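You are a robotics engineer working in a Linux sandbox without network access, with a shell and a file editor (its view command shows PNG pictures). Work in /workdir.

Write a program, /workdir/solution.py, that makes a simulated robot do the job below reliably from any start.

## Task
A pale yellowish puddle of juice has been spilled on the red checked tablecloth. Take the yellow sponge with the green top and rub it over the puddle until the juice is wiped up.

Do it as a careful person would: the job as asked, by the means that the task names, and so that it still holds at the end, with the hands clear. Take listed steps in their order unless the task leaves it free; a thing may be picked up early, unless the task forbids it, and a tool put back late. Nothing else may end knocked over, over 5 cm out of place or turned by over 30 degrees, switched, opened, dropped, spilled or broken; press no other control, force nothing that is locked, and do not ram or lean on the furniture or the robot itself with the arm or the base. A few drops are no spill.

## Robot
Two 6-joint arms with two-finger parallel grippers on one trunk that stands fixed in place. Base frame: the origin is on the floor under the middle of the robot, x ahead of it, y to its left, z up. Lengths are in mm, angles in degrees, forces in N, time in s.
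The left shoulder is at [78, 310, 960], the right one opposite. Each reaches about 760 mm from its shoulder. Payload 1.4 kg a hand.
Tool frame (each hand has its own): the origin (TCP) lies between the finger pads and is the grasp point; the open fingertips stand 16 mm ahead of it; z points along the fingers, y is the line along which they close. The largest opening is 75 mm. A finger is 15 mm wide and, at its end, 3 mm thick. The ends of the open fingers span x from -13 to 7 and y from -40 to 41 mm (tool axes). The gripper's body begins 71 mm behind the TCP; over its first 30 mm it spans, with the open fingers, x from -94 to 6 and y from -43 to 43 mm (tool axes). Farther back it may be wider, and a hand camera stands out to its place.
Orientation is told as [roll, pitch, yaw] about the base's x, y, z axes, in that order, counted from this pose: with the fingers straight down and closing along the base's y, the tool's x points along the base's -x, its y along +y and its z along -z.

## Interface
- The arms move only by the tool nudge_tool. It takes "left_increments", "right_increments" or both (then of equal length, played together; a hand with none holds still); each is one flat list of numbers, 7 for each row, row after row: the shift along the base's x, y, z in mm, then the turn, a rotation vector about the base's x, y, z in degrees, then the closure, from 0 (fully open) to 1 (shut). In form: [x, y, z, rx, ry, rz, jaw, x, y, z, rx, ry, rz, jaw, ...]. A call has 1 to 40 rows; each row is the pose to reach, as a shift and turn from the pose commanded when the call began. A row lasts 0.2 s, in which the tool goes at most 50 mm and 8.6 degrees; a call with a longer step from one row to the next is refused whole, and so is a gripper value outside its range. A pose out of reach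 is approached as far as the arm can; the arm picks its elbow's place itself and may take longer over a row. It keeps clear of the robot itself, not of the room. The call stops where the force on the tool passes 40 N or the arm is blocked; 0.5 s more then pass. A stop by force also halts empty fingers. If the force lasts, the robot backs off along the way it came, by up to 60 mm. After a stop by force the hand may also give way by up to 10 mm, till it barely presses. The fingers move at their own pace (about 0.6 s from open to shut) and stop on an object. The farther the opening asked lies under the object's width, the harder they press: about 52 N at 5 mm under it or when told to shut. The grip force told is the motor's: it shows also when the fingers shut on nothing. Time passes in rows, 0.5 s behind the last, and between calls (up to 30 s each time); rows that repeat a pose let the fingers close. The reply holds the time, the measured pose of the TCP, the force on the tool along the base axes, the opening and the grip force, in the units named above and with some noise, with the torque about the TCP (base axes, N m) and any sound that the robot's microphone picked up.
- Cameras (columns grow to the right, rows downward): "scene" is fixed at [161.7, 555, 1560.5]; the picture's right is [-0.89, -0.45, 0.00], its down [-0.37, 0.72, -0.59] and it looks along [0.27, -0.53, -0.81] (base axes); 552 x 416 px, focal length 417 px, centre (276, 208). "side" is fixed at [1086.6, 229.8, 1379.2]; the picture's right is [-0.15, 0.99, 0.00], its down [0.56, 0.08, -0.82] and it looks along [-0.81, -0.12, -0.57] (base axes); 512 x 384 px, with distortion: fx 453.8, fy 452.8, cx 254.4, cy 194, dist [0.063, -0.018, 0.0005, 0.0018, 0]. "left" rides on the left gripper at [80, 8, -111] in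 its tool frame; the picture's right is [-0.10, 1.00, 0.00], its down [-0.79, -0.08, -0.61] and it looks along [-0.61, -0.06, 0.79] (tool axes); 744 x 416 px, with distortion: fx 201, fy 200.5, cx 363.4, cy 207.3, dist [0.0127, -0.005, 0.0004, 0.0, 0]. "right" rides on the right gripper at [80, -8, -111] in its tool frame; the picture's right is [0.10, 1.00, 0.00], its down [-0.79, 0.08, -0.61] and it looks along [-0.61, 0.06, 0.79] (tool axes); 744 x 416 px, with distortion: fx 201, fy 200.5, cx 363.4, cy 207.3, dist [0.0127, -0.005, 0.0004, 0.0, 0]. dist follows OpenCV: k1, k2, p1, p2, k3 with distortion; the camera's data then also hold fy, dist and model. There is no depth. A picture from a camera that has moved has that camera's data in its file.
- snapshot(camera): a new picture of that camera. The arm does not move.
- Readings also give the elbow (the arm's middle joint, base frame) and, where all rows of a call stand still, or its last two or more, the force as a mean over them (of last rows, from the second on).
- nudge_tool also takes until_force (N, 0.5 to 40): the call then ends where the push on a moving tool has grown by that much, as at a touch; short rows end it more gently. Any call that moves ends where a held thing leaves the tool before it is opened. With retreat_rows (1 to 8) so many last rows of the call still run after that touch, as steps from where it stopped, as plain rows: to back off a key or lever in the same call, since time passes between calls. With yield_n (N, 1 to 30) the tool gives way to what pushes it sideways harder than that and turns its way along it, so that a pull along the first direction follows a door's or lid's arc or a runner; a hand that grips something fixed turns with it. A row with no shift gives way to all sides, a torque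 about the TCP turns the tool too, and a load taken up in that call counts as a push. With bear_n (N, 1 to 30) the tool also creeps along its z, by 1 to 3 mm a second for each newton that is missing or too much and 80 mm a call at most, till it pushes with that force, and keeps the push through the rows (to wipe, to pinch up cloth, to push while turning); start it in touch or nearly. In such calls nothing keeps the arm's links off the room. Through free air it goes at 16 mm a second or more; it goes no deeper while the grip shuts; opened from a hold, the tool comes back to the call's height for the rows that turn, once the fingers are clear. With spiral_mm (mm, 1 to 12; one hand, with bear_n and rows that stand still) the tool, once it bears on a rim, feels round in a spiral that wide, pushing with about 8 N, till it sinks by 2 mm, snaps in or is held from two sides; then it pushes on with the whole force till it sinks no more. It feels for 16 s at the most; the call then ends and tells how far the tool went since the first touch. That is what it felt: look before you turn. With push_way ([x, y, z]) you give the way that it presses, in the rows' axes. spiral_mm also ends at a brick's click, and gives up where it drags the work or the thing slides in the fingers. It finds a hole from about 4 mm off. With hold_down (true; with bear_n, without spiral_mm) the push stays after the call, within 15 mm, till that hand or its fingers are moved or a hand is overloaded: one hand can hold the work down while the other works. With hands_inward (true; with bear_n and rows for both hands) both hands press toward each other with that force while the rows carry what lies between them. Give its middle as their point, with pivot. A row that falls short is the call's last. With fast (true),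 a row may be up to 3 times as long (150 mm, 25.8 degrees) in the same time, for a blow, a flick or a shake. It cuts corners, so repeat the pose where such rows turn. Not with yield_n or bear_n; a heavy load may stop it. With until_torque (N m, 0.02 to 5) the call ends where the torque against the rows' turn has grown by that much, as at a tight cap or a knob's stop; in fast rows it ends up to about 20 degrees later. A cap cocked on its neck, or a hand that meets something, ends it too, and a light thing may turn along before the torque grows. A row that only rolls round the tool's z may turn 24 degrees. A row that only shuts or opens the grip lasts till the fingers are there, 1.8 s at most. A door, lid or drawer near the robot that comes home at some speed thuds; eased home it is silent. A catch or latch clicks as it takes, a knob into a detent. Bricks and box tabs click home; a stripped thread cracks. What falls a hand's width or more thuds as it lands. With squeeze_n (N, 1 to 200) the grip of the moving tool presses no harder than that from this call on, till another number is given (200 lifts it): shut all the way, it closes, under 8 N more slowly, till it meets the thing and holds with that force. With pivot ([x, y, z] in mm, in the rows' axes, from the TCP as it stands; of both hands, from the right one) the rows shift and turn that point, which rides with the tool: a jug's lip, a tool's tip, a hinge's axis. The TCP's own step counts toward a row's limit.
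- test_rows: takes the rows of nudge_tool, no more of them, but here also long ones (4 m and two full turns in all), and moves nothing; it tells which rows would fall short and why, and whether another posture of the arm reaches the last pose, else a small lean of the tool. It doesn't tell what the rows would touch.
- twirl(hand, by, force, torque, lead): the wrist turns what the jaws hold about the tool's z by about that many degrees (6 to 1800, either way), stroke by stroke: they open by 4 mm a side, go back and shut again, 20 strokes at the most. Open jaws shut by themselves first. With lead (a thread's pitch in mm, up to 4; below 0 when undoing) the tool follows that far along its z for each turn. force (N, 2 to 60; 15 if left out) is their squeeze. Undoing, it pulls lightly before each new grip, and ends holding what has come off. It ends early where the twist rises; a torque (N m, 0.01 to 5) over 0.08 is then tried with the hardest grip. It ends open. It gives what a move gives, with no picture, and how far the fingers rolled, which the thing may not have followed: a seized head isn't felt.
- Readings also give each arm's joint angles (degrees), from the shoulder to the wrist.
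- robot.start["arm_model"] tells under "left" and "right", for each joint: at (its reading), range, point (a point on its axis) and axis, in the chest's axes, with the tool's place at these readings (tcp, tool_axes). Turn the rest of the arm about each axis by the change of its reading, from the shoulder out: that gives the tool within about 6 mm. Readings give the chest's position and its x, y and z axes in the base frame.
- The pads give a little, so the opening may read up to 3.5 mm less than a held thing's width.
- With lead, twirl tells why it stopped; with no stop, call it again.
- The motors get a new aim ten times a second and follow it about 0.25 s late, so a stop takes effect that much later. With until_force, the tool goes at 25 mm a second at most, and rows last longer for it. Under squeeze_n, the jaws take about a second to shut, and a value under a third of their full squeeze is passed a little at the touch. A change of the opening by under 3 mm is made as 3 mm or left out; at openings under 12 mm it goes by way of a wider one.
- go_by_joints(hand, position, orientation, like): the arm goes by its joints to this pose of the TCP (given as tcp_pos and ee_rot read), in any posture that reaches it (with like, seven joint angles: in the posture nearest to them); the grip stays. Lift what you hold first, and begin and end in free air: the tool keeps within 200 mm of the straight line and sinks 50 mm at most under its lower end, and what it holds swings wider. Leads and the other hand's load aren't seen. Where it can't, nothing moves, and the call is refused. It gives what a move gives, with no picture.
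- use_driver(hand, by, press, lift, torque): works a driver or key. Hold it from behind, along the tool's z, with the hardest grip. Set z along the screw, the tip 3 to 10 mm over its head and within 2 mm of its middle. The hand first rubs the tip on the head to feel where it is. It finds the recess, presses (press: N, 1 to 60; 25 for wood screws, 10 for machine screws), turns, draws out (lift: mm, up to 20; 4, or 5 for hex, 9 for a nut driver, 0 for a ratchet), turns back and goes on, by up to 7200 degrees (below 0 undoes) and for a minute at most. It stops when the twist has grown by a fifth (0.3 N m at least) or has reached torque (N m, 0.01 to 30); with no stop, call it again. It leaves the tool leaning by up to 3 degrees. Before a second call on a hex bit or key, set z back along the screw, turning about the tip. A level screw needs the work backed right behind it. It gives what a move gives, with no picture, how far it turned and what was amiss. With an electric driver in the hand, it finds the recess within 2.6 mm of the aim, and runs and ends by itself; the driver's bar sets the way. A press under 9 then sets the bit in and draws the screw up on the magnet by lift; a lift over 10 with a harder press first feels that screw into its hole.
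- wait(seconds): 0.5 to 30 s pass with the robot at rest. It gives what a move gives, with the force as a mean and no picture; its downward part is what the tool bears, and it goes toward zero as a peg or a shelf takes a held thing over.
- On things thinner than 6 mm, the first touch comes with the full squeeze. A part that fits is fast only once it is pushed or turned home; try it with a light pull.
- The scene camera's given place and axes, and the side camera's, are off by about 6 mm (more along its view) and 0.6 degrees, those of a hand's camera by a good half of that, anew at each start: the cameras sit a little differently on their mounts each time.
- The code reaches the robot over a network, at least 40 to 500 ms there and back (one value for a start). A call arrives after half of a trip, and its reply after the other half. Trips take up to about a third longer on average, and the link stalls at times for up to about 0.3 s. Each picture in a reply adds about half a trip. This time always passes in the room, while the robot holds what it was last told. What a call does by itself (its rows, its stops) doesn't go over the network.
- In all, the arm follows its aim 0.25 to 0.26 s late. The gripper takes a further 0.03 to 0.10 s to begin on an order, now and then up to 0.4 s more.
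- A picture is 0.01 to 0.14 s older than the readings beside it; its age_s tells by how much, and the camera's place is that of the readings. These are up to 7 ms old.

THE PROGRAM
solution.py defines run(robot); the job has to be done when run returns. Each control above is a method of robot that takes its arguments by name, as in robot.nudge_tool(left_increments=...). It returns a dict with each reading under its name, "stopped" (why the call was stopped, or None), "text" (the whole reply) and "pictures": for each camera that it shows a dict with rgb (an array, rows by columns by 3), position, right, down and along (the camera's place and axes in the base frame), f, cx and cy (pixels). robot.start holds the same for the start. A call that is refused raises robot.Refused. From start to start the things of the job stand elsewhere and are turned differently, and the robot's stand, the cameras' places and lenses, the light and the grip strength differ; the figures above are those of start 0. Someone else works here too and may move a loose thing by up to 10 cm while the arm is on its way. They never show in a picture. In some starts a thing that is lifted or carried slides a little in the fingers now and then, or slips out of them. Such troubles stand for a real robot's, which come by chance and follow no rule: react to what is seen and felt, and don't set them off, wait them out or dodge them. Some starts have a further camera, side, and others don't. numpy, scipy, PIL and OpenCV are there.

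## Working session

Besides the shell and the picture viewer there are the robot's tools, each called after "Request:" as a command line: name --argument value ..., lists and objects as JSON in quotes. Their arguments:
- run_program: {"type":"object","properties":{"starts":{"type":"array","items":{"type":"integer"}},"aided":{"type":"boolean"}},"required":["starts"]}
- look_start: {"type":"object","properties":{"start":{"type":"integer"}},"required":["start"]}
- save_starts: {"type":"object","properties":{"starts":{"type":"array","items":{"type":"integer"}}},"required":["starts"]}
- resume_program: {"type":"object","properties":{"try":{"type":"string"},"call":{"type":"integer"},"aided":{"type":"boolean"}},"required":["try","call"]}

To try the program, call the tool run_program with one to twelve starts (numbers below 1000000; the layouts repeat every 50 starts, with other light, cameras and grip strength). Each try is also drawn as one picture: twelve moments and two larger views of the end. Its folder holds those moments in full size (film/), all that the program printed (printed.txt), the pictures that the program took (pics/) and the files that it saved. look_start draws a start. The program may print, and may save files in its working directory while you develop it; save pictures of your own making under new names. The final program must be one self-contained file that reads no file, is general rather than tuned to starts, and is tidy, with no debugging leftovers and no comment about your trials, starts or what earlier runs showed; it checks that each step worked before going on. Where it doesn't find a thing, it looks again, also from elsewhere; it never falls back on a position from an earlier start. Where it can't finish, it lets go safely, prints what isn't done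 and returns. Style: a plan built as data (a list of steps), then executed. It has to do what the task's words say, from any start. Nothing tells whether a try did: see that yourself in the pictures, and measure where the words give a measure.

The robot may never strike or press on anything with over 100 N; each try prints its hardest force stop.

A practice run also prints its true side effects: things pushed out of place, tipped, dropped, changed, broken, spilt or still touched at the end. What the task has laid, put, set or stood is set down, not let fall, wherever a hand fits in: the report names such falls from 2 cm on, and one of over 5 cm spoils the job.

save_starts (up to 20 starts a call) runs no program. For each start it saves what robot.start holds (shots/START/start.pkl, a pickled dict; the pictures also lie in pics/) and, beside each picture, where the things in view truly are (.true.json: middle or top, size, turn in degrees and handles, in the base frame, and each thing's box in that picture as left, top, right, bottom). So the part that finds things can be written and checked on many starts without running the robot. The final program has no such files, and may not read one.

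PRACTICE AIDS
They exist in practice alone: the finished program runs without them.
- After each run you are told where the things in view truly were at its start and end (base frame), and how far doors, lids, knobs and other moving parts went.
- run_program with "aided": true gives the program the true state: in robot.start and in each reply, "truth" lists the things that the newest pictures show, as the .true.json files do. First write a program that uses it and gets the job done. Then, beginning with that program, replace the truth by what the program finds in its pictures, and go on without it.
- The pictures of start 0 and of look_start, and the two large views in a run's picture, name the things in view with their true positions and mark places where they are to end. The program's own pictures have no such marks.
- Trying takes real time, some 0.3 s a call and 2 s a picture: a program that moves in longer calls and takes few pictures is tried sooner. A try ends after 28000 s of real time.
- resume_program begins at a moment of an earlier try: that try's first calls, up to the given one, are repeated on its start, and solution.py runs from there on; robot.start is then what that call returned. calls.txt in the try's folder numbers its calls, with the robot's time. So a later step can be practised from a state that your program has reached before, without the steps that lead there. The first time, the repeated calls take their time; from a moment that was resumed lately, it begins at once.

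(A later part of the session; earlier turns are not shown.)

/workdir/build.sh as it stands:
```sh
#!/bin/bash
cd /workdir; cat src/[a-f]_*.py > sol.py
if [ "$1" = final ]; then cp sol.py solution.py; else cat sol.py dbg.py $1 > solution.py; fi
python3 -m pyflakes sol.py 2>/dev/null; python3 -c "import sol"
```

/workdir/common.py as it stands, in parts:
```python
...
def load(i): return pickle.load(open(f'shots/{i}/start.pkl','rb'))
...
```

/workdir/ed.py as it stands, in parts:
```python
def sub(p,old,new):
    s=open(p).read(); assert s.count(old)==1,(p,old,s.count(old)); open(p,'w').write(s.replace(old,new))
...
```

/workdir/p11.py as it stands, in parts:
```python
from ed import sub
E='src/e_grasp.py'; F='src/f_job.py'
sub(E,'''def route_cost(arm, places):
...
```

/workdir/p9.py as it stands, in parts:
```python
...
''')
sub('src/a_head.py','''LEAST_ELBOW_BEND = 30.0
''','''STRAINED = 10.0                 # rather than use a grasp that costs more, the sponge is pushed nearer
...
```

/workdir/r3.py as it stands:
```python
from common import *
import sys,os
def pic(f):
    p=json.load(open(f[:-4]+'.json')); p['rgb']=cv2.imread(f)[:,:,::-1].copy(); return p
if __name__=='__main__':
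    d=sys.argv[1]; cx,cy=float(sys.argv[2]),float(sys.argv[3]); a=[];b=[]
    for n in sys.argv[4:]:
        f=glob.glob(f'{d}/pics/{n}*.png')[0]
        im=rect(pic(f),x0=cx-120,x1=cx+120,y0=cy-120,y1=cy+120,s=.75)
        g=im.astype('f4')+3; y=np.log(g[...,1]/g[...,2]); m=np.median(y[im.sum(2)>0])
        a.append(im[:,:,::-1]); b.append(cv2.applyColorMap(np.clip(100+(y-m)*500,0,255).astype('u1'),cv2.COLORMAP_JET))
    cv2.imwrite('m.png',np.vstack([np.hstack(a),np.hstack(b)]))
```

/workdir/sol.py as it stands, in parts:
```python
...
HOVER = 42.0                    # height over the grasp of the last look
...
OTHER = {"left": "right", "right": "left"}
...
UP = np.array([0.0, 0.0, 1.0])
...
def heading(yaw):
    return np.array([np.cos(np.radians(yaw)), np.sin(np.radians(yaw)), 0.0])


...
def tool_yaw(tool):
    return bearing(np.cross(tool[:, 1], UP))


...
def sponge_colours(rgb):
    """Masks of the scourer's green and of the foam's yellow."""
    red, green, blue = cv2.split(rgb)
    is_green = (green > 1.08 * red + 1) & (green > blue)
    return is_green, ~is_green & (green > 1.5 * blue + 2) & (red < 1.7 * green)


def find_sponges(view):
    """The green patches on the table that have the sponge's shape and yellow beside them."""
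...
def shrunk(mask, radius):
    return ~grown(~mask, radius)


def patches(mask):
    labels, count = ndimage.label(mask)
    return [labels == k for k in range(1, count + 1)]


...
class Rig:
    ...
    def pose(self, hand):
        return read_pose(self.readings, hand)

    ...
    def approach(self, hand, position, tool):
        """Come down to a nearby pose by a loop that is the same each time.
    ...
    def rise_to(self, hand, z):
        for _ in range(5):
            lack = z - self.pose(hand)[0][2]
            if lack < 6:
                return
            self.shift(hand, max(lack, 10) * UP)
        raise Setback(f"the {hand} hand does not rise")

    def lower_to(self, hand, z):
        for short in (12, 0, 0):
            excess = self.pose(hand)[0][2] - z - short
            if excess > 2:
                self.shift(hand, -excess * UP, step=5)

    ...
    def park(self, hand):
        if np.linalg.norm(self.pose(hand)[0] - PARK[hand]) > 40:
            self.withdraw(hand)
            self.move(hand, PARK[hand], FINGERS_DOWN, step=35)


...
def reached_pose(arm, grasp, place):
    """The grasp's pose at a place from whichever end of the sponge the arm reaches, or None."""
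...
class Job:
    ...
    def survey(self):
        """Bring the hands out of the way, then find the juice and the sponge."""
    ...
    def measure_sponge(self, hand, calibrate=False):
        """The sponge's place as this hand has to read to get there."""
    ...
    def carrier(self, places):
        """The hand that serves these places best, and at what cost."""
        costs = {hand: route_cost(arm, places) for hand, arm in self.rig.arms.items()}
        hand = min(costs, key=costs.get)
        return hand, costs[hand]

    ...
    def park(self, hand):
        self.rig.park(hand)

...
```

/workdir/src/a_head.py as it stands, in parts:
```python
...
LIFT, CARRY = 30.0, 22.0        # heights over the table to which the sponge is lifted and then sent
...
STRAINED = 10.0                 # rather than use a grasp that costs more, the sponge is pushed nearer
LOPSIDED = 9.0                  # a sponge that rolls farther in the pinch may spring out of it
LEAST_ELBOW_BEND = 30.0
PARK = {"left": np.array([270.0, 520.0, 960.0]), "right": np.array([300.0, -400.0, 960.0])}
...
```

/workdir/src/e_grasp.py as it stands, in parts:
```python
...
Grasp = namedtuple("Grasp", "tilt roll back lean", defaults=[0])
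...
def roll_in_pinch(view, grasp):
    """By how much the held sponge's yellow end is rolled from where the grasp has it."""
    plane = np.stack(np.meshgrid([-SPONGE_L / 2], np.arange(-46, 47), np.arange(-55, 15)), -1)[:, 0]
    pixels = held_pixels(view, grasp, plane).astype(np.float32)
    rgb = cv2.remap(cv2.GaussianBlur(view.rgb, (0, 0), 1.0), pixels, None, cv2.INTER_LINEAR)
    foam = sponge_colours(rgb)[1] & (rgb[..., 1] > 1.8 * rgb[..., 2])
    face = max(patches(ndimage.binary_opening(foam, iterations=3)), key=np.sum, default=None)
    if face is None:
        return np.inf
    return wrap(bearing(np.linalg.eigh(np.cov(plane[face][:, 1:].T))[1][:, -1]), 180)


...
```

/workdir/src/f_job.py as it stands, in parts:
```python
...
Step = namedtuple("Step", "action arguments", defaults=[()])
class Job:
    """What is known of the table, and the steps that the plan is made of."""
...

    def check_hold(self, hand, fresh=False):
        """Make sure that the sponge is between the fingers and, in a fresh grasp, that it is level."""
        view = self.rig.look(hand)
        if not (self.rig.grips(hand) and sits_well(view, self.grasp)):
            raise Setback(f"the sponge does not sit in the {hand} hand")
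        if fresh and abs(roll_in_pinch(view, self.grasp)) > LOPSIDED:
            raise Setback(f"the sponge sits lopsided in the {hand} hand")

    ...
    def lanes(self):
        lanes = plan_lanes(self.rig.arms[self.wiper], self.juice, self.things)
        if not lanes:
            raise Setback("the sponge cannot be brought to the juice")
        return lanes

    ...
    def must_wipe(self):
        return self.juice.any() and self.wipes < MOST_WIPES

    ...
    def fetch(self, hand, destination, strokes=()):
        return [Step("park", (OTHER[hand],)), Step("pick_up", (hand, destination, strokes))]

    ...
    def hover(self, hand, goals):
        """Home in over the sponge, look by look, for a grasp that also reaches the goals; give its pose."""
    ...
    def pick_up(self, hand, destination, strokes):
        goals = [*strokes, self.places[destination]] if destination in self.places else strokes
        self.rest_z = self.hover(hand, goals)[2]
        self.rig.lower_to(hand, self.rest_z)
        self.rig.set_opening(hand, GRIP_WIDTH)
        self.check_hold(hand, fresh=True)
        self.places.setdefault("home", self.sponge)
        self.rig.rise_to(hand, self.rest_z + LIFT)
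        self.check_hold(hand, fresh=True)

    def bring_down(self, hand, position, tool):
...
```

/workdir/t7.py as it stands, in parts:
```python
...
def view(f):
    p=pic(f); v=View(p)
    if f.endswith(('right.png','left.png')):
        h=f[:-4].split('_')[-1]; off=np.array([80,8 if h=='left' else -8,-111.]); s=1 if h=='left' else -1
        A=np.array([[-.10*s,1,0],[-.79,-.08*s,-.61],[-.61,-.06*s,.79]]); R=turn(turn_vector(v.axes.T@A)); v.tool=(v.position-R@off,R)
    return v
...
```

```bash
cd /workdir && cat > p12.py <<'EOF'
from ed import sub
E='src/e_grasp.py'; F='src/f_job.py'
sub(E,'''    foam = sponge_colours(rgb)[1] & (rgb[..., 1] > 1.8 * rgb[..., 2])
    face = max(patches(ndimage.binary_opening(foam, iterations=3)), key=np.sum, default=None)
''','''    face = max(patches(shrunk(sponge_colours(rgb)[1], 4)), key=np.sum, default=None)
''') if 0 else sub(E,'''    foam = sponge_colours(rgb)[1] & (rgb[..., 1] > 1.8 * rgb[..., 2])
    face = max(patches(ndimage.binary_opening(foam, iterations=3)), key=np.sum, default=None)
''','''    foam = ndimage.binary_opening(sponge_colours(rgb)[1], iterations=3)
    face = max(patches(foam), key=np.sum, default=None)
''')
sub('src/a_head.py','''LOPSIDED = 9.0                  # a sponge that rolls farther in the pinch may spring out of it
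''','''LOPSIDED = (9.0, 15.0)          # a sponge so rolled in the pinch may spring out when rubbed, or carried
''')
sub(F,'''    def check_hold(self, hand, fresh=False):
        """Make sure that the sponge is between the fingers and, in a fresh grasp, that it is level."""
''','''    def check_hold(self, hand, most_roll=None):
''')
sub(F,'''        if fresh and abs(roll_in_pinch(view, self.grasp)) > LOPSIDED:
''','''        if most_roll and abs(roll_in_pinch(view, self.grasp)) > most_roll:
''')
sub(F,'''        self.check_hold(hand, fresh=True)
        self.places.setdefault("home", self.sponge)
        self.rig.rise_to(hand, self.rest_z + LIFT)
        self.check_hold(hand, fresh=True)
''','''        self.check_hold(hand, most_roll)
        self.places.setdefault("home", self.sponge)
        self.rig.rise_to(hand, self.rest_z + LIFT)
        self.check_hold(hand, most_roll)
''')
sub(F,'''        self.rest_z = self.hover(hand, goals)[2]
''','''        most_roll = LOPSIDED[0 if strokes else 1]
        self.rest_z = self.hover(hand, goals)[2]
''')
EOF
python3 p12.py; cat e10.py; cat > e11.py <<'EOF'

# force the lopsided direct grasp first, then behave normally
_bg=best_grasp; _state={'n':0}
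_pu=Job.pick_up
def _pick(self,hand,destination,strokes):
    _state['n']+=1
    return _pu(self,hand,destination,strokes)
Job.pick_up=_pick
_plan=Job.plan
def _pl(self):
    if _state['n']<2 and self.must_wipe():
        strokes=[lane[end] for lane in self.lanes() for end in (0,len(lane)//2,-1)]
        return self.fetch(self.wiper,'home',strokes)+[Step('wipe'),Step('lay_down',(self.wiper,'home')),Step('check_cloth')]+[Step('park',(h,)) for h in PARK]
    return _plan(self)
Job.plan=_pl
def best_grasp(arm,places,lean=0,preferred=()):
    if 0<_state['n']<=2 and len(places)>3 and sys._getframe(1).f_code.co_name=='hover': return Grasp(30,-4+lean-(0 if _state['n']==1 else 4),0,lean)
    return _bg(arm,places,lean,preferred)
import sys
EOF
./build.sh e11.py
```

```text
_best=best_grasp
def best_grasp(arm,places,preferred=()):
    g=_best(arm,places,preferred)
    if g and arm.points[0,1]>0 and abs(g.roll)>=4 and g.roll*12!=0:
        f=Grasp(g.tilt,int(np.sign(g.roll))*12,26 if g.tilt==40 else g.back)
        if all(reached_pose(arm,f,p) for p in places): return f
    return g
STRAINED=99
```

Request:
run_program --starts '[532,582,632]'

```text
start 532: the program crashed; ended at 15 s after 9 calls; force stops 0; side effects: sponge was laid on the spill, not wiped over it; picture: runs/043_start532/film.png
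truly, at the start (base frame, mm): sponge middle [486.0, 86.0, 776.0]
truly, at the end (base frame, mm): sponge middle [486.0, 86.0, 776.0]; white lid middle [705.0, -335.0, 875.0], turned -90.0 degrees; empty jar middle [705.0, -335.0, 819.0], turned -90.0 degrees
Traceback (most recent call last):
  File "solution.py", line 1113, in run
    getattr(job, step.action)(*step.arguments)
    ~~~~~~~~~~~~~~~~~~~~~~~~~^^^^^^^^^^^^^^^^^
  File "solution.py", line 1172, in _pick
    return _pu(self,hand,destination,strokes)
  File "solution.py", line 1138, in g
    try: r=f(self,*a,**k); return r
           ~^^^^^^^^^^^^^
  File "solution.py", line 1030, in pick_up
    self.rest_z = self.hover(hand, goals)[2]
                  ~~~~~~~~~~^^^^^^^^^^^^^
  File "solution.py", line 1011, in hover
    position, tool = reached_pose(arm, self.grasp, self.sponge)
    ^^^^^^^^^^^^^^
TypeError: cannot unpack non-iterable NoneType object

start 582: the program crashed; ended at 18 s after 9 calls; force stops 0; side effects: sponge was laid on the spill, not wiped over it; picture: runs/043_start582/film.png
truly, at the start (base frame, mm): sponge middle [486.0, 86.0, 776.0]; chilli middle [708.0, -85.0, 763.0], turned -89.0 degrees; chilli middle [709.0, -51.0, 764.0], turned -90.0 degrees; turmeric root middle [709.0, -184.0, 768.0], turned -90.0 degrees; chilli middle [709.0, -23.0, 763.0], turned -95.0 degrees; turmeric root middle [698.0, -231.0, 768.0], turned -90.0 degrees; chilli middle [708.0, 16.0, 763.0], turned -93.0 degrees
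truly, at the end (base frame, mm): sponge middle [486.0, 86.0, 776.0]; white lid middle [705.0, -335.0, 875.0], turned -90.0 degrees; empty jar middle [705.0, -335.0, 819.0], turned -90.0 degrees
Traceback (most recent call last):
  File "solution.py", line 1113, in run
    getattr(job, step.action)(*step.arguments)
    ~~~~~~~~~~~~~~~~~~~~~~~~~^^^^^^^^^^^^^^^^^
  File "solution.py", line 1172, in _pick
    return _pu(self,hand,destination,strokes)
  File "solution.py", line 1138, in g
    try: r=f(self,*a,**k); return r
           ~^^^^^^^^^^^^^
  File "solution.py", line 1030, in pick_up
    self.rest_z = self.hover(hand, goals)[2]
                  ~~~~~~~~~~^^^^^^^^^^^^^
  File "solution.py", line 1011, in hover
    position, tool = reached_pose(arm, self.grasp, self.sponge)
    ^^^^^^^^^^^^^^
TypeError: cannot unpack non-iterable NoneType object

start 632: the program crashed; ended at 19 s after 9 calls; force stops 0; side effects: sponge was laid on the spill, not wiped over it; picture: runs/043_start632/film.png
truly, at the start (base frame, mm): sponge middle [486.0, 86.0, 776.0]; turmeric slice middle [702.0, 170.0, 768.0], turned 120.0 degrees; turmeric slice middle [697.0, 136.0, 767.0], turned 50.0 degrees; ginger slice middle [699.0, 269.0, 768.0], turned -20.0 degrees; ginger slice middle [704.0, 297.0, 773.0], turned -170.0 degrees; chilli middle [708.0, -85.0, 763.0], turned -89.0 degrees; ginger slice middle [702.0, 298.0, 768.0], turned -90.0 degrees; chilli middle [709.0, -51.0, 764.0], turned -90.0 degrees; turmeric slice middle [719.0, 153.0, 773.0], turned -170.0 degrees; blue saucer middle [715.0, 145.0, 769.0], turned -90.0 degrees; chilli middle [709.0, -23.0, 763.0], turned -95.0 degrees; turmeric slice middle [718.0, 150.0, 768.0], turned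 -90.0 degrees; white saucer middle [715.0, 280.0, 769.0], turned -90.0 degrees; chilli middle [708.0, 16.0, 763.0], turned -93.0 degrees; turmeric root middle [709.0, -184.0, 768.0], turned -90.0 degrees; ginger slice middle [727.0, 259.0, 767.0], turned 50.0 degrees
truly, at the end (base frame, mm): sponge middle [486.0, 86.0, 776.0]; white lid middle [705.0, -335.0, 875.0], turned -90.0 degrees; empty jar middle [705.0, -335.0, 819.0], turned -90.0 degrees
Traceback (most recent call last):
  File "solution.py", line 1113, in run
    getattr(job, step.action)(*step.arguments)
    ~~~~~~~~~~~~~~~~~~~~~~~~~^^^^^^^^^^^^^^^^^
  File "solution.py", line 1172, in _pick
    return _pu(self,hand,destination,strokes)
  File "solution.py", line 1138, in g
    try: r=f(self,*a,**k); return r
           ~^^^^^^^^^^^^^
  File "solution.py", line 1030, in pick_up
    self.rest_z = self.hover(hand, goals)[2]
                  ~~~~~~~~~~^^^^^^^^^^^^^
  File "solution.py", line 1011, in hover
    position, tool = reached_pose(arm, self.grasp, self.sponge)
    ^^^^^^^^^^^^^^
TypeError: cannot unpack non-iterable NoneType object
```

```bash
cd /workdir && python3 - <<'EOF'
s=open('e11.py').read()
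s=s.replace("=='hover': return Grasp(30,-4+lean-(0 if _state['n']==1 else 4),0,lean)","=='hover':\n        for g in [*preferred]+[Grasp(t,r+lean,0,lean) for r in(-4,-8) for t in(30,35,25,40)]:\n            if all(reached_pose(arm,g,p) for p in places[:1]): return g")
open('e11.py','w').write(s)
EOF
./build.sh e11.py
```

```text
(no output)
```

Request:
run_program --starts '[532,532,632]'

```text
start 532: the program ran to its end; ended at 105 s after 64 calls; force stops 0; side effects: none; picture: runs/044_start532/film.png
truly, at the start (base frame, mm): sponge middle [486.0, 86.0, 776.0]
truly, at the end (base frame, mm): sponge middle [485.0, 83.0, 776.0]; white lid middle [705.0, -335.0, 875.0], turned -90.0 degrees; empty jar middle [705.0, -335.0, 819.0], turned -90.0 degrees
Done: the juice is wiped up and the sponge is laid down

start 632: the program ran to its end; ended at 139 s after 73 calls; force stops 0; side effects: none; picture: runs/044_start632/film.png
truly, at the start (base frame, mm): sponge middle [486.0, 86.0, 776.0]; turmeric slice middle [702.0, 170.0, 768.0], turned 120.0 degrees; turmeric slice middle [697.0, 136.0, 767.0], turned 50.0 degrees; ginger slice middle [699.0, 269.0, 768.0], turned -20.0 degrees; ginger slice middle [704.0, 297.0, 773.0], turned -170.0 degrees; chilli middle [708.0, -85.0, 763.0], turned -89.0 degrees; ginger slice middle [702.0, 298.0, 768.0], turned -90.0 degrees; chilli middle [709.0, -51.0, 764.0], turned -90.0 degrees; turmeric slice middle [719.0, 153.0, 773.0], turned -170.0 degrees; blue saucer middle [715.0, 145.0, 769.0], turned -90.0 degrees; chilli middle [709.0, -23.0, 763.0], turned -95.0 degrees; turmeric slice middle [718.0, 150.0, 768.0], turned -90.0 degrees; white saucer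 middle [715.0, 280.0, 769.0], turned -90.0 degrees; chilli middle [708.0, 16.0, 763.0], turned -93.0 degrees; turmeric root middle [709.0, -184.0, 768.0], turned -90.0 degrees; ginger slice middle [727.0, 259.0, 767.0], turned 50.0 degrees
truly, at the end (base frame, mm): sponge middle [486.0, 81.0, 776.0]; white lid middle [705.0, -335.0, 875.0], turned -90.0 degrees; empty jar middle [705.0, -335.0, 819.0], turned -90.0 degrees
Done: the juice is wiped up and the sponge is laid down
```

```bash
cd /workdir && for d in runs/044*; do echo $d; grep -h "ROLL" $d/trace.txt; grep "check_hold" $d/trace.txt | grep -o "g3[0-9.]*/[0-9.]*" | tr '\n' ' '; echo; done
```

```text
runs/044_start532
   ROLL 1.6 Grasp(tilt=30, roll=-9, back=0, lean=-5)
   ROLL 2.3 Grasp(tilt=30, roll=-9, back=0, lean=-5)
g37.1/7.3 g37.1/5.6 g37.1/5.6 g37.1/5.4 g37.1/6.6 g37.1/6.2 g37.1/6.3 g37.1/6.8 g37.1/6.7 g37.1/5.7 g37.1/5.7 g37.1/6.1 g37.1/5.7 
runs/044_start632
   ROLL 1.3 Grasp(tilt=30, roll=-10, back=0, lean=-6)
   ROLL 1.7 Grasp(tilt=30, roll=-10, back=0, lean=-6)
g35.7/7.4 g35.7/6.1 g35.7/6.5 g35.7/5.9 g35.7/5.8 g35.7/6.0 g35.7/6.3 g35.7/6.0 g35.7/6.4 g35.7/6.1 g35.7/6.0 g35.7/6.3 g35.7/6.2 g35.5/6.1 g35.5/6.2 
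```

```bash
cd /workdir && cat > e12.py <<'EOF'

# first grasps are made off-centre
_hv=Job.hover; _n={'n':0}
def _hover(self,hand,goals):
    p=_hv(self,hand,goals); _n['n']+=1
    d={1:5.5,2:-7,3:9}.get(_n['n'])
    if d:
        here,tool=self.rig.pose(hand); goal=p+HOVER*UP+d*heading(self.sponge.yaw+90)
        for _ in range(2): self.rig.approach(hand,goal,reached_pose(self.rig.arms[hand],self.grasp,self.sponge)[1])
    return p
Job.hover=_hover
EOF
./build.sh e12.py
```

```text
(no output)
```

Request:
run_program --starts '[532,607,614,626,609,627]'

```text
start 532: the program ran to its end; ended at 354 s after 178 calls; force stops 0; side effects: sponge tipped; sponge was laid on the spill, not wiped over it; picture: runs/045_start532/film.png
truly, at the start (base frame, mm): sponge middle [486.0, 86.0, 776.0]
truly, at the end (base frame, mm): sponge middle [458.0, 91.0, 793.0]; white lid middle [705.0, -335.0, 875.0], turned -90.0 degrees; empty jar middle [705.0, -335.0, 819.0], turned -90.0 degrees
Setback: the sponge sits lopsided in the left hand
Setback: the right hand does not see the sponge
Setback: the right hand does not see the sponge
Setback: the right hand does not see the sponge
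Setback: the right hand does not see the sponge
Setback: the right hand does not see the sponge
Setback: the right hand does not see the sponge
Setback: the right hand does not see the sponge
Setback: the right hand does not see the sponge
Setback: the right hand does not see the sponge
Setback: the sponge was not found
Setback: the right hand does not see the sponge
Setback: the right hand does not see the sponge
Setback: the sponge was not found
Not done: the juice is not all wiped up

start 607: the program ran to its end; ended at 408 s after 227 calls; force stops 0; side effects: sponge tipped; sponge was laid on the spill, not wiped over it; picture: runs/045_start607/film.png
truly, at the start (base frame, mm): sponge middle [642.0, 13.0, 776.0]
truly, at the end (base frame, mm): sponge middle [562.0, 23.0, 807.0]
Setback: the left arm stopped in row 1 (left hand): the held thing left the tool; the commanded pose is now the measured one
Setback: the left arm stopped in row 1 (left hand): the held thing left the tool; the commanded pose is now the measured one
Setback: the sponge was not found
Setback: the sponge was not found
Setback: the sponge was not found
Setback: the sponge was not found
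Setback: the sponge was not found
Setback: the sponge was not found
Setback: the sponge was not found
Setback: the sponge was not found
Setback: the sponge was not found
Setback: the sponge was not found
Setback: the sponge was not found
Setback: the sponge was not found
Not done: the juice is not all wiped up

start 614: the program ran to its end; ended at 523 s after 250 calls; force stops 0; side effects: sponge tipped; picture: runs/045_start614/film.png
truly, at the start (base frame, mm): sponge middle [565.0, 71.0, 776.0]
truly, at the end (base frame, mm): sponge middle [546.0, 47.0, 793.0]
Setback: the sponge does not sit in the left hand
Setback: the sponge does not sit in the right hand
Setback: the sponge was not found
Setback: the sponge was not found
Setback: the sponge was not found
Setback: the sponge was not found
Setback: the sponge was not found
Setback: the sponge was not found
Setback: the sponge was not found
Setback: the sponge was not found
Setback: the sponge was not found
Setback: the sponge was not found
Setback: the sponge was not found
Setback: the sponge was not found
Not done: the juice is not all wiped up; the sponge is not back in its place

start 626: the program ran to its end; ended at 132 s after 74 calls; force stops 0; side effects: none; picture: runs/045_start626/film.png
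truly, at the start (base frame, mm): sponge middle [436.0, 122.0, 776.0]
truly, at the end (base frame, mm): sponge middle [433.0, 116.0, 776.0]; white lid middle [705.0, -335.0, 875.0], turned -90.0 degrees; empty jar middle [705.0, -335.0, 819.0], turned -90.0 degrees
Done: the juice is wiped up and the sponge is laid down

start 609: the program ran to its end; ended at 223 s after 134 calls; force stops 0; side effects: sponge tipped; sponge was laid on the spill, not wiped over it; picture: runs/045_start609/film.png
truly, at the start (base frame, mm): sponge middle [544.0, 246.0, 776.0]; chilli middle [708.0, -84.0, 763.0], turned -93.0 degrees; chilli middle [709.0, -123.0, 763.0], turned -95.0 degrees; chilli middle [709.0, -151.0, 764.0], turned -90.0 degrees; chilli middle [709.0, -53.0, 764.0], turned -90.0 degrees; chilli middle [708.0, -185.0, 763.0], turned -89.0 degrees; turmeric slice middle [697.0, 36.0, 767.0], turned 50.0 degrees; lemon wedge middle [721.0, 532.0, 770.0], turned -85.0 degrees
truly, at the end (base frame, mm): sponge middle [514.0, 258.0, 793.0]; white lid middle [705.0, -435.0, 875.0], turned -90.0 degrees; empty jar middle [705.0, -435.0, 819.0], turned -90.0 degrees; turmeric root middle [698.0, -331.0, 768.0], turned -90.0 degrees
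Setback: the sponge sits lopsided in the left hand
Setback: the left hand does not see the sponge
Setback: the left hand does not see the sponge
Setback: the left hand does not see the sponge
Setback: the left hand does not see the sponge
Setback: the left hand does not see the sponge
Setback: the left hand does not see the sponge
Setback: the left hand does not see the sponge
Setback: the left hand does not see the sponge
Setback: the left hand does not see the sponge
Setback: the left hand does not see the sponge
Setback: the left hand does not see the sponge
Setback: the left hand does not see the sponge
Setback: the left hand does not see the sponge
Not done: the juice is not all wiped up

start 627: the program ran to its end; ended at 113 s after 71 calls; force stops 0; side effects: none; picture: runs/045_start627/film.png
truly, at the start (base frame, mm): sponge middle [608.0, -22.0, 776.0]
truly, at the end (base frame, mm): sponge middle [606.0, -25.0, 776.0]
Done: the juice is wiped up and the sponge is laid down
```

```bash
cd /workdir && for s in 532 609 607 614; do echo == $s; grep -n "lower_to\|set_opening\|ROLL\|TEXT" runs/045_start$s/trace.txt | head -7 | cut -c1-190; done; cat > t45.py <<'EOF'
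from t7 import *
num=lambda f:int(f.split('/')[-1].split('_')[0])
rows=[]
for d,h in (('045_start532','left'),('045_start609','left'),('045_start614','left'),('045_start607','left')):
    fs=sorted(glob.glob(f'runs/{d}/pics/*{h}.png'),key=num)
    k=next((k for k,f in enumerate(fs) if k>2 and view(f).tool[0][2]<803),4)
    ts=[]
    for f in fs[k-1:k+4]:
        im=(cv2.imread(f)[30:290,240:500]*1.4).clip(0,255).astype('u1'); cv2.putText(im,d[9:]+' '+f[-12:-4]+f' z{view(f).tool[0][2]:.0f}',(2,14),0,.45,(255,255,255)); ts.append(im)
    rows.append(np.hstack(ts))
cv2.imwrite('m.png',np.vstack(rows))
EOF
python3 t45.py
```

```text
== 532
24:[40.7] lower_to left 791.2 ->  @[484.0, 87.1, 790.4] [-0.8, -9.7, -76.1] F[-2.9, 1.9, 4.6] g75.1/0.1 
25:[41.8] set_opening left 36.0 ->  @[481.8, 86.6, 789.6] [-1.3, -9.7, -75.9] F[-0.2, -0.3, 4.5] g37.4/8.4 
26:   ROLL 19.8 Grasp(tilt=10, roll=-1, back=0, lean=-1)
29:[41.8] lower_to left 795.2 ->  @[481.8, 86.6, 789.6] [-1.3, -9.7, -75.9] F[-0.2, -0.3, 4.5] g37.4/8.4 
30:[44.8] set_opening left 75.0 ->  @[481.5, 87.0, 791.2] [-1.4, -9.6, -75.8] F[-0.9, 0.1, 1.6] g75.1/0.0 
33:[50.4] set_opening left 75.0 ->  @[465.8, 150.6, 844.6] [-1.5, -9.3, -75.8] F[0.5, 1.3, -2.1] g75.1/0.1 
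== 609
24:[36.1] lower_to left 788.0 ->  @[546.3, 250.2, 788.5] [-1.4, -19.8, -75.8] F[-4.4, 0.9, 4.7] g75.1/0.0 
25:   TEXT ['stopped in row 1 (left hand): the held thing left the tool; the commanded pose is now the measured one'] 35.4 5.4
26:[38.3] set_opening left 36.0 ->  @[545.9, 249.5, 793.7] [-1.5, -20.0, -75.5] F[2.7, 0.6, 4.3] g35.4/5.4 
27:   ROLL 21.9 Grasp(tilt=20, roll=-1, back=0, lean=-1)
30:[38.3] lower_to left 792.0 ->  @[545.9, 249.5, 793.7] [-1.5, -20.0, -75.5] F[2.7, 0.6, 4.3] g35.4/5.4 
31:[40.9] set_opening left 75.0 ->  @[545.4, 249.4, 795.8] [-1.7, -20.0, -75.5] F[-3.0, 0.3, 1.1] g75.1/0.0 
34:[46.2] set_opening left 75.0 ->  @[528.6, 311.9, 847.2] [-2.5, -20.0, -75.5] F[0.0, -0.2, -2.0] g75.1/0.0 
== 607
24:[39.8] lower_to left 786.3 ->  @[625.8, 15.8, 789.0] [-6.1, -40.7, 8.5] F[0.9, -0.6, 3.1] g75.0/0.1 
25:[40.8] set_opening left 36.0 ->  @[628.2, 14.0, 790.2] [-6.7, -41.4, 9.1] F[3.8, -1.3, 1.8] g36.9/5.0 
26:   ROLL 11.4 Grasp(tilt=40, roll=-6, back=16, lean=-2)
28:   TEXT ['stopped in row 1 (left hand): the held thing left the tool; the commanded pose is now the measured one'] 36.1 0.9
30:[45.3] set_opening left 75.0 ->  @[618.0, 21.6, 813.6] [-3.7, -38.4, 7.3] F[-1.2, 1.0, -0.2] g75.0/0.0 
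31:[48.5] set_opening left 75.0 ->  @[614.8, 23.1, 815.4] [-2.9, -37.6, 6.8] F[1.4, -0.3, -1.4] g75.0/0.1 
51:[81.3] lower_to left 785.9 ->  @[620.3, 12.3, 789.6] [-5.6, -41.7, 14.6] F[-10.3, 6.3, 4.4] g75.0/0.1 
== 614
24:[45.9] lower_to left 793.8 ->  @[570.9, 65.0, 796.3] [3.9, -25.4, -66.0] F[1.2, -0.6, 5.0] g75.0/0.0 
25:[47.4] set_opening left 36.0 ->  @[571.0, 63.0, 796.8] [4.0, -25.8, -65.7] F[4.9, -2.8, 5.4] g37.0/5.9 
26:   ROLL 3.6 Grasp(tilt=25, roll=1, back=0, lean=-3)
30:[52.8] set_opening left 75.0 ->  @[568.8, 65.5, 824.2] [3.6, -24.8, -65.4] F[-5.2, 2.1, -1.0] g75.0/0.1 
49:[85.5] lower_to left 794.5 ->  @[563.9, 63.5, 794.0] [0.5, -25.8, -62.6] F[3.3, -1.4, 0.6] g75.0/0.0 
50:[86.8] set_opening left 36.0 ->  @[564.4, 63.3, 795.5] [0.5, -25.8, -62.6] F[-4.3, 2.4, 1.0] g37.2/7.6 
51:   ROLL 0.7 Grasp(tilt=25, roll=-2, back=0, lean=-2)
```

View /workdir/m.png

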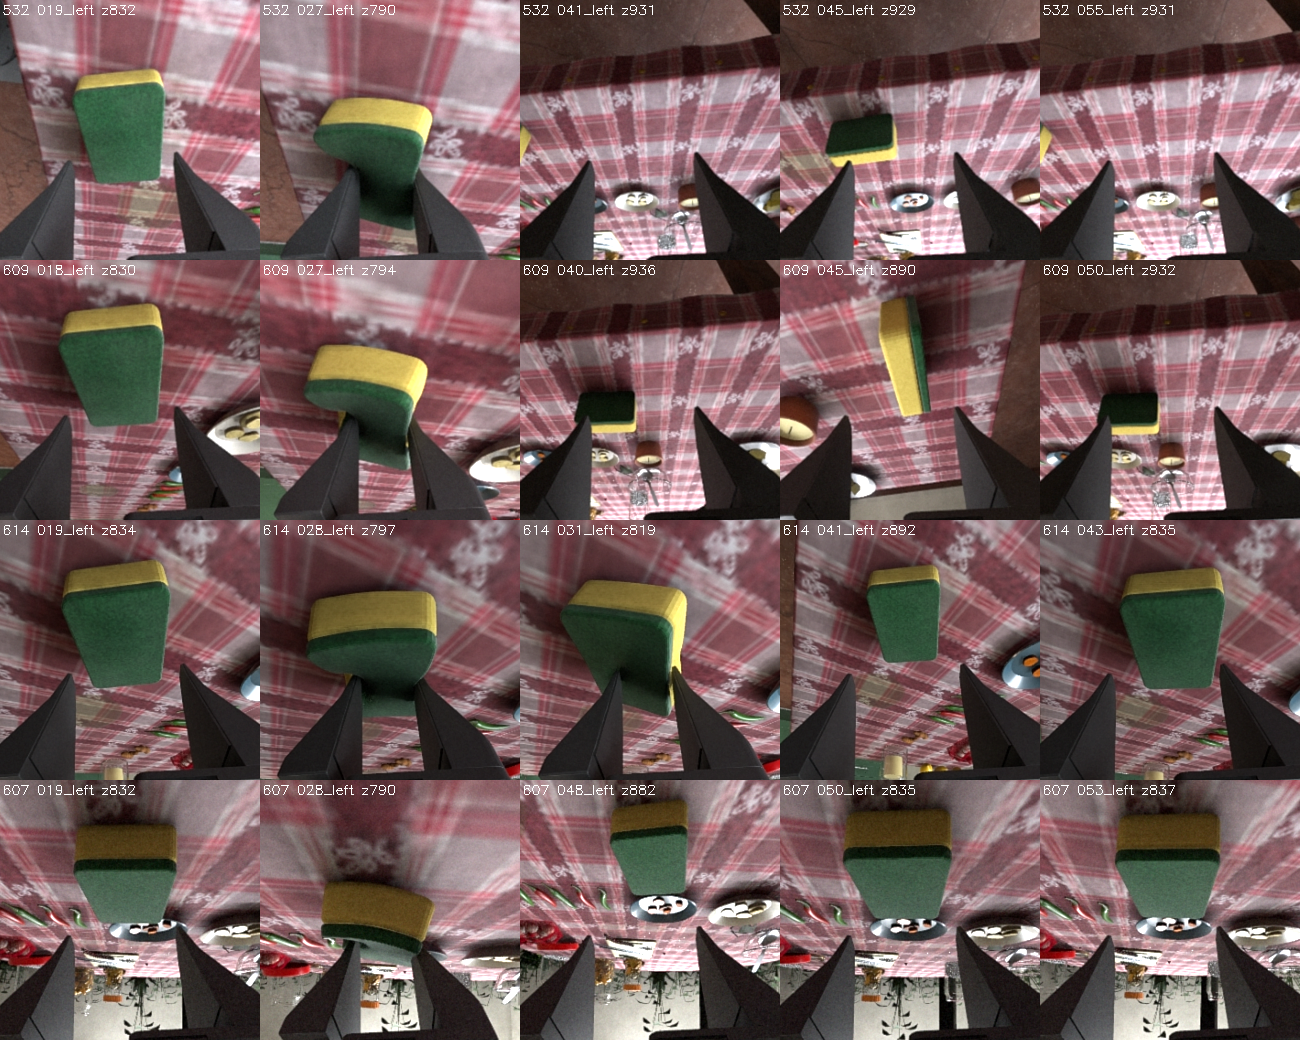

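```bash
cd /workdir && cat > e13.py <<'EOF'

def run(robot):
    job=Job(robot); rig=job.rig; job.survey()
    hand=job.carrier([job.sponge])[0]; rig.park(OTHER[hand]); log=[]
    for d in (0,3.5,-5,6.5,-8,12,-20):
        try:
            p=job.hover(hand,[]); tool=reached_pose(rig.arms[hand],job.grasp,job.sponge)[1]
            side=np.cross(UP,heading(tool_yaw(tool)))
            if d:
                for _ in range(2): rig.approach(hand,p+HOVER*UP+d*side,tool)
            rec=dict(d=d,grasp=tuple(job.grasp),place=tuple(job.sponge),p=p,views=[])
            def look():
                v=rig.look(hand); rec['views'].append(dict(vars(v),rgb=v.rgb.astype('u1')))
                S=find_sponges(v); s=f'z{v.tool[0][2]-p[2]:.1f} off{(v.tool[0]-p)@side:.1f}'
                for x in S: s+=f' [{((x.top-v.tool[0])@v.tool[1]).round(1)} lean{x.lean.round(1)} mis{x.misfit:.1f}]'
                return s
            o=[look()]; rig.lower_to(hand,p[2]); o.append(look())
            rig.rise_to(hand,p[2]+HOVER+10); o.append(look()); log.append(rec)
            print(d,job.grasp,*o,sep='\n   ',file=_log)
            job.sponge=job.measure_sponge(hand)
        except Setback as e:
            print(d,e); break
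    _pk.dump(log,open('log.pkl','wb'))
EOF
./build.sh e13.py
```

```text
(no output)
```

Request:
run_program --starts '[532,607,614,609]'

```text
start 532: the program ran to its end; ended at 155 s after 123 calls; force stops 0; side effects: sponge was laid on the spill, not wiped over it; picture: runs/046_start532/film.png
truly, at the start (base frame, mm): sponge middle [486.0, 86.0, 776.0]
truly, at the end (base frame, mm): sponge middle [490.0, 95.0, 776.0]; turmeric slice middle [697.0, 136.0, 767.0], turned 50.0 degrees; chilli middle [709.0, 47.0, 764.0], turned -90.0 degrees; turmeric slice middle [702.0, 170.0, 768.0], turned 120.0 degrees; chilli middle [708.0, 16.0, 763.0], turned -93.0 degrees; blue saucer middle [715.0, 145.0, 769.0], turned -90.0 degrees; turmeric slice middle [719.0, 153.0, 773.0], turned -170.0 degrees; turmeric slice middle [718.0, 150.0, 768.0], turned -90.0 degrees; turmeric slice middle [726.0, 128.0, 769.0], turned -20.0 degrees; chilli middle [709.0, -23.0, 763.0], turned -95.0 degrees; chilli middle [709.0, -51.0, 764.0], turned -90.0 degrees; ginger slice middle [699.0, 269.0, 768.0], turned -20.0 degrees; chilli middle [708.0, -85.0, 763.0], turned -89.0 degrees; ginger slice middle [727.0, 259.0, 767.0], turned 50.0 degrees; white saucer middle [715.0, 280.0, 769.0], turned -90.0 degrees; ginger slice middle [704.0, 297.0, 773.0], turned -170.0 degrees

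start 607: the program ran to its end; ended at 77 s after 59 calls; force stops 0; side effects: sponge was laid on the spill, not wiped over it; picture: runs/046_start607/film.png
truly, at the start (base frame, mm): sponge middle [642.0, 13.0, 776.0]
truly, at the end (base frame, mm): sponge middle [643.0, 14.0, 776.0]; turmeric slice middle [747.0, 36.0, 767.0], turned 50.0 degrees; turmeric slice middle [752.0, 70.0, 768.0], turned 120.0 degrees; blue saucer middle [765.0, 45.0, 769.0], turned -90.0 degrees; turmeric slice middle [769.0, 53.0, 773.0], turned -170.0 degrees; turmeric slice middle [768.0, 50.0, 768.0], turned -90.0 degrees; chilli middle [759.0, -53.0, 764.0], turned -90.0 degrees; turmeric slice middle [776.0, 28.0, 769.0], turned -20.0 degrees; chilli middle [758.0, -84.0, 763.0], turned -93.0 degrees; ginger slice middle [749.0, 169.0, 768.0], turned -20.0 degrees; chilli middle [759.0, -123.0, 763.0], turned -95.0 degrees; ginger slice middle [777.0, 159.0, 767.0], turned 50.0 degrees; ginger slice middle [754.0, 197.0, 773.0], turned -170.0 degrees; ginger slice middle [752.0, 198.0, 768.0], turned -90.0 degrees; white saucer middle [765.0, 180.0, 769.0], turned -90.0 degrees; chilli middle [759.0, -152.0, 764.0], turned -90.0 degrees
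6.5 the sponge lies out of the left hand's reach

start 614: the program ran to its end; ended at 206 s after 129 calls; force stops 0; side effects: sponge was laid on the spill, not wiped over it; picture: runs/046_start614/film.png
truly, at the start (base frame, mm): sponge middle [565.0, 71.0, 776.0]
truly, at the end (base frame, mm): sponge middle [581.0, 77.0, 776.0]; turmeric slice middle [747.0, 86.0, 767.0], turned 50.0 degrees; turmeric slice middle [752.0, 120.0, 768.0], turned 120.0 degrees; blue saucer middle [765.0, 95.0, 769.0], turned -90.0 degrees; turmeric slice middle [769.0, 103.0, 773.0], turned -170.0 degrees; turmeric slice middle [768.0, 100.0, 768.0], turned -90.0 degrees; chilli middle [759.0, -3.0, 764.0], turned -90.0 degrees; turmeric slice middle [776.0, 78.0, 769.0], turned -20.0 degrees; chilli middle [758.0, -34.0, 763.0], turned -93.0 degrees; ginger slice middle [749.0, 219.0, 768.0], turned -20.0 degrees; chilli middle [759.0, -73.0, 763.0], turned -95.0 degrees; ginger slice middle [777.0, 209.0, 767.0], turned 50.0 degrees; white saucer middle [765.0, 230.0, 769.0], turned -90.0 degrees; ginger slice middle [754.0, 247.0, 773.0], turned -170.0 degrees; ginger slice middle [752.0, 248.0, 768.0], turned -90.0 degrees; chilli middle [759.0, -102.0, 764.0], turned -90.0 degrees

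start 609: the program ran to its end; ended at 141 s after 125 calls; force stops 0; side effects: sponge was laid on the spill, not wiped over it; picture: runs/046_start609/film.png
truly, at the start (base frame, mm): sponge middle [544.0, 246.0, 776.0]; chilli middle [708.0, -84.0, 763.0], turned -93.0 degrees; chilli middle [709.0, -123.0, 763.0], turned -95.0 degrees; chilli middle [709.0, -151.0, 764.0], turned -90.0 degrees; chilli middle [709.0, -53.0, 764.0], turned -90.0 degrees; chilli middle [708.0, -185.0, 763.0], turned -89.0 degrees; turmeric slice middle [697.0, 36.0, 767.0], turned 50.0 degrees; lemon wedge middle [721.0, 532.0, 770.0], turned -85.0 degrees
truly, at the end (base frame, mm): sponge middle [526.0, 242.0, 776.0]; candle middle [690.0, 315.0, 782.0], turned -90.0 degrees; ginger slice middle [704.0, 198.0, 773.0], turned -170.0 degrees; ginger slice middle [702.0, 198.0, 768.0], turned -90.0 degrees; ginger slice middle [699.0, 169.0, 768.0], turned -20.0 degrees; white saucer middle [715.0, 180.0, 769.0], turned -90.0 degrees; ginger slice middle [733.0, 190.0, 768.0], turned 120.0 degrees; ginger slice middle [727.0, 159.0, 767.0], turned 50.0 degrees; turmeric slice middle [702.0, 70.0, 768.0], turned 120.0 degrees; turmeric slice middle [697.0, 36.0, 767.0], turned 50.0 degrees; turmeric slice middle [719.0, 53.0, 773.0], turned -170.0 degrees; turmeric slice middle [717.0, 50.0, 768.0], turned -90.0 degrees; blue saucer middle [715.0, 45.0, 769.0], turned -90.0 degrees; turmeric slice middle [726.0, 28.0, 769.0], turned -20.0 degrees; leafy twig middle [834.0, 232.0, 766.0], turned -90.0 degrees; glass bowl middle [838.0, 308.0, 787.0], turned -90.0 degrees
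```

```bash
cd /workdir && for d in runs/046*; do echo == $d; grep -v "^\[\|stroke" $d/trace.txt | sed 's/  */ /g' | paste - - - - | cut -c1-330; done; cat > t46.py <<'EOF'
import pickle,glob,cv2,numpy as np,sys
rows=[]
for d in sorted(glob.glob('runs/046*')):
    L=pickle.load(open(d+'/log.pkl','rb')); ts=[]
    for r in L:
        im=(r['views'][1]['rgb'][80:270,275:465,::-1]*1.4).clip(0,255).astype('u1').copy(); cv2.putText(im,f"{d[-3:]} {r['d']}",(2,14),0,.45,(255,255,255)); ts.append(im)
    rows.append(np.hstack(ts+[ts[0]*0]*(7-len(ts))))
cv2.imwrite('m.png',np.vstack(rows))
EOF
python3 t46.py
```

```text
== runs/046_start532
0	 Grasp(tilt=10, roll=-1, back=0, lean=-1)	 z42.8 off-0.4 [[ 5.1 0.7 36. ] lean[ 1.5 -0.6] mis0.3]	 z-0.5 off0.0 [[-1.3 -0.8 -5.7] lean[ 1.2 -1.1] mis0.4]
 z52.5 off-3.7 [[ 6.8 15.2 43.8] lean[ 1.3 -0.7] mis0.3]	3.5	 Grasp(tilt=10, roll=-1, back=0, lean=-1)	 z42.4 off2.5 [[ 3.9 -1.8 35.6] lean[ 1.4 -0.5] mis0.3]
 z-0.4 off2.0 [[-2. -2.4 -5.4] lean[ 1.2 -1. ] mis0.4]	 z51.0 off-2.7 [[ 1.6 4.6 43.7] lean[ 1.5 -0.6] mis0.3]	-5	 Grasp(tilt=10, roll=-1, back=0, lean=-1)
 z40.5 off-4.8 [[ 3.5 5. 33.8] lean[ 1.3 -0.7] mis0.3]	 z0.9 off-5.3 [[-2.1 4.7 -4.6] lean[ 1.2 -1.1] mis0.4]	 z52.4 off-10.0 [[ 4.1 6.9 44. ] lean[ 1.6 -0.8] mis0.3]	6.5
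 Grasp(tilt=10, roll=-1, back=0, lean=-1)	 z42.6 off5.2 [[ 4.5 -5. 35.9] lean[ 1.3 -0.6] mis0.3]	 z-0.5 off1.7	 z52.0 off0.2 [[ 3.7 2.9 43.8] lean[ 1.6 -0.8] mis0.3]
-8	 Grasp(tilt=10, roll=-1, back=0, lean=-1)	 z41.5 off-9.5 [[ 3.9 9.7 34.6] lean[ 1.2 -0.5] mis0.3]	 z1.5 off-1.2
 z53.3 off-12.3 [[ 0.5 13.8 45.3] lean[ 1.3 -0.7] mis0.3]	12	 Grasp(tilt=10, roll=-1, back=0, lean=-1)	 z40.8 off10.1 [[ 3.2 -9.7 34.4] lean[ 1.3 -0.5] mis0.3]
 z2.4 off7.4 [[ -4. -12.3 -2.1] lean[ 3.7 -8.9] mis0.6]	 z52.9 off6.3 [[ 3.2 -4.2 45.5] lean[ 1.6 -0.7] mis0.3]	-20	 Grasp(tilt=10, roll=-1, back=0, lean=-1)
 z41.5 off-21.5 [[ 4.4 21.3 34.4] lean[ 1.3 -1.1] mis0.3]	 z4.5 off-14.5 [[-2.9 21.9 -0.5] lean[-2.2 12.8] mis0.5]	 z50.2 off-23.6 [[ 0.5 24.8 42. ] lean[ 1.3 -1. ] mis0.3]	
== runs/046_start607
0	 Grasp(tilt=40, roll=-6, back=16, lean=-2)	 z43.1 off-1.5 [[12. 4.6 44.1] lean[1.8 2.1] mis0.6]	 z0.7 off-2.0 [[-12.8 -0.1 9.1] lean[2.9 2.9] mis0.7]
 z48.8 off1.8 [[ 8.4 -0.2 51.7] lean[1.7 2.2] mis0.6]	3.5	 Grasp(tilt=40, roll=-12, back=26, lean=0)	 z43.4 off0.5 [[ 6.3 8.2 53.2] lean[2.2 1.8] mis0.6]
 z-2.6 off0.5 [[-19.6 -3. 15.9] lean[2.4 3.3] mis0.6]	 z51.0 off3.3 [[ 5.4 5.8 62.3] lean[1.8 1.9] mis0.7]	-5	 Grasp(tilt=40, roll=-6, back=16, lean=-2)
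 z40.5 off-4.9 [[ 8. 7.3 43.2] lean[2. 2.] mis0.6]	 z1.6 off-5.4 [[-29.2 13.8 32.2] lean[-8. -1.8] mis1.1]	 z67.0 off-3.0 [[23.9 7.5 63.5] lean[1.7 2. ] mis0.5]	
== runs/046_start609
0	 Grasp(tilt=10, roll=-1, back=0, lean=-1)	 z43.0 off2.7 [[ 7.1 -2.4 36.3] lean[ 2.9 -0.3] mis0.3]	 z-0.4 off2.5 [[-0.5 -3.8 -5.7] lean[ 2.9 -0.7] mis0.4]
 z52.9 off-2.7 [[ 7.9 4.6 44.6] lean[ 3.1 -0.7] mis0.3]	3.5	 Grasp(tilt=10, roll=-2, back=0, lean=-2)	 z40.3 off4.6 [[ 7.2 -4.4 33.9] lean[ 2.9 -0.3] mis0.3]
 z-1.2 off0.5	 z53.3 off0.9 [[ 9.7 1.6 45.6] lean[ 3.1 -0.5] mis0.3]	-5	 Grasp(tilt=10, roll=-1, back=0, lean=-1)
 z42.5 off-3.8 [[ 6. 4.7 34.7] lean[ 2.9 -0.4] mis0.3]	 z-0.5 off-2.7 [[-1.4 1.8 -6.8] lean[ 2.8 -0.9] mis0.4]	 z51.7 off-8.7 [[ 9.2 -0.2 42.9] lean[ 3.3 -1.2] mis0.3]	6.5
 Grasp(tilt=10, roll=-1, back=0, lean=-1)	 z38.8 off7.7 [[ 5.7 -7.2 32. ] lean[ 3.2 -1.1] mis0.4]	 z-1.3 off2.0	 z51.1 off2.6 [[ 7.8 0.1 43.1] lean[ 3.4 -1. ] mis0.3]
-8	 Grasp(tilt=10, roll=-1, back=0, lean=-1)	 z41.8 off-7.0 [[ 5.9 7.2 35.3] lean[ 2.9 -0.9] mis0.4]	 z-2.1 off-4.3 [[-1.6 4.6 -7.5] lean[ 2.9 -1.3] mis0.4]
 z50.8 off-12.9 [[ 2.7 8.4 43.7] lean[ 2.8 -0.9] mis0.4]	12	 Grasp(tilt=10, roll=-1, back=0, lean=-1)	 z40.8 off13.3 [[ 7.6 -12.6 34.1] lean[ 2.9 -1.4] mis0.4]
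 z4.1 off10.7 [[ -1.1 -15. 0.1] lean[ 3.5 -7.3] mis0.6]	 z52.0 off6.9 [[ 9.1 -4.4 44.4] lean[ 2.9 -1.2] mis0.4]	-20	 Grasp(tilt=10, roll=-1, back=0, lean=-1)
 z41.2 off-19.4 [[ 6.1 19.8 33.8] lean[ 2.7 -1.6] mis0.4]	 z3.6 off-2.4	 z52.1 off-25.0 [[ 6.3 26.5 42.7] lean[ 2.9 -1.4] mis0.4]	
== runs/046_start614
0	 Grasp(tilt=25, roll=1, back=0, lean=-3)	 z44.8 off1.1 [[12.6 -2. 35.3] lean[-0.6 -3.1] mis0.4]	 z-0.3 off2.6 [[-1. -2.7 -6.1] lean[-0.9 -3.3] mis0.4]
 z55.7 off-0.4 [[14.9 0.1 45.3] lean[-0.4 -3.2] mis0.4]	3.5	 Grasp(tilt=25, roll=1, back=0, lean=-3)	 z44.1 off5.6 [[12.7 -6.2 34.9] lean[-0.6 -3.3] mis0.3]
 z-2.5 off0.7	 z59.1 off0.3 [[20.7 9.1 46.3] lean[-0.5 -3.3] mis0.3]	-5	 Grasp(tilt=25, roll=1, back=0, lean=-3)
 z41.8 off-4.1 [[11. 2.9 33.4] lean[-0.5 -3.3] mis0.3]	 z0.3 off-3.2 [[-2.7 2.8 -4.7] lean[-0.8 -3.5] mis0.3]	 z56.5 off-6.6 [[ 8.5 14. 48.6] lean[-0.4 -3.5] mis0.3]	6.5
 Grasp(tilt=30, roll=1, back=0, lean=-3)	 z41.4 off7.4 [[13.4 -7.2 31.6] lean[-0.5 -3.6] mis0.3]	 z1.0 off4.6	 z53.2 off1.3 [[16.1 1. 41.7] lean[-0.3 -3.9] mis0.3]
-8	 Grasp(tilt=30, roll=1, back=0, lean=-3)	 z41.4 off-6.7 [[13.5 5.4 32.5] lean[-0.3 -3.9] mis0.3]	 z1.3 off-0.3
 z52.6 off-8.2 [[13.9 7.4 43. ] lean[-0.4 -3.7] mis0.3]	12	 Grasp(tilt=25, roll=1, back=0, lean=-3)	 z54.8 off16.8 [[ 20.5 -14.7 41.1] lean[-0.1 -3.1] mis0.3]
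 z7.2 off17.1 [[ 4.9 -18.1 -1.3] lean[ 5.1 -5.9] mis0.7]	 z46.4 off18.8 [[ 26.8 -19.1 28.9] lean[-0.2 -3.2] mis0.3]	-20	 Grasp(tilt=25, roll=1, back=0, lean=-3)
 z44.0 off-17.1 [[11.6 14.5 36.4] lean[-0.4 -3.4] mis0.3]	 z3.8 off-10.8	 z52.0 off-18.8 [[11.5 16.4 44.1] lean[-0.5 -3.4] mis0.3]	
```

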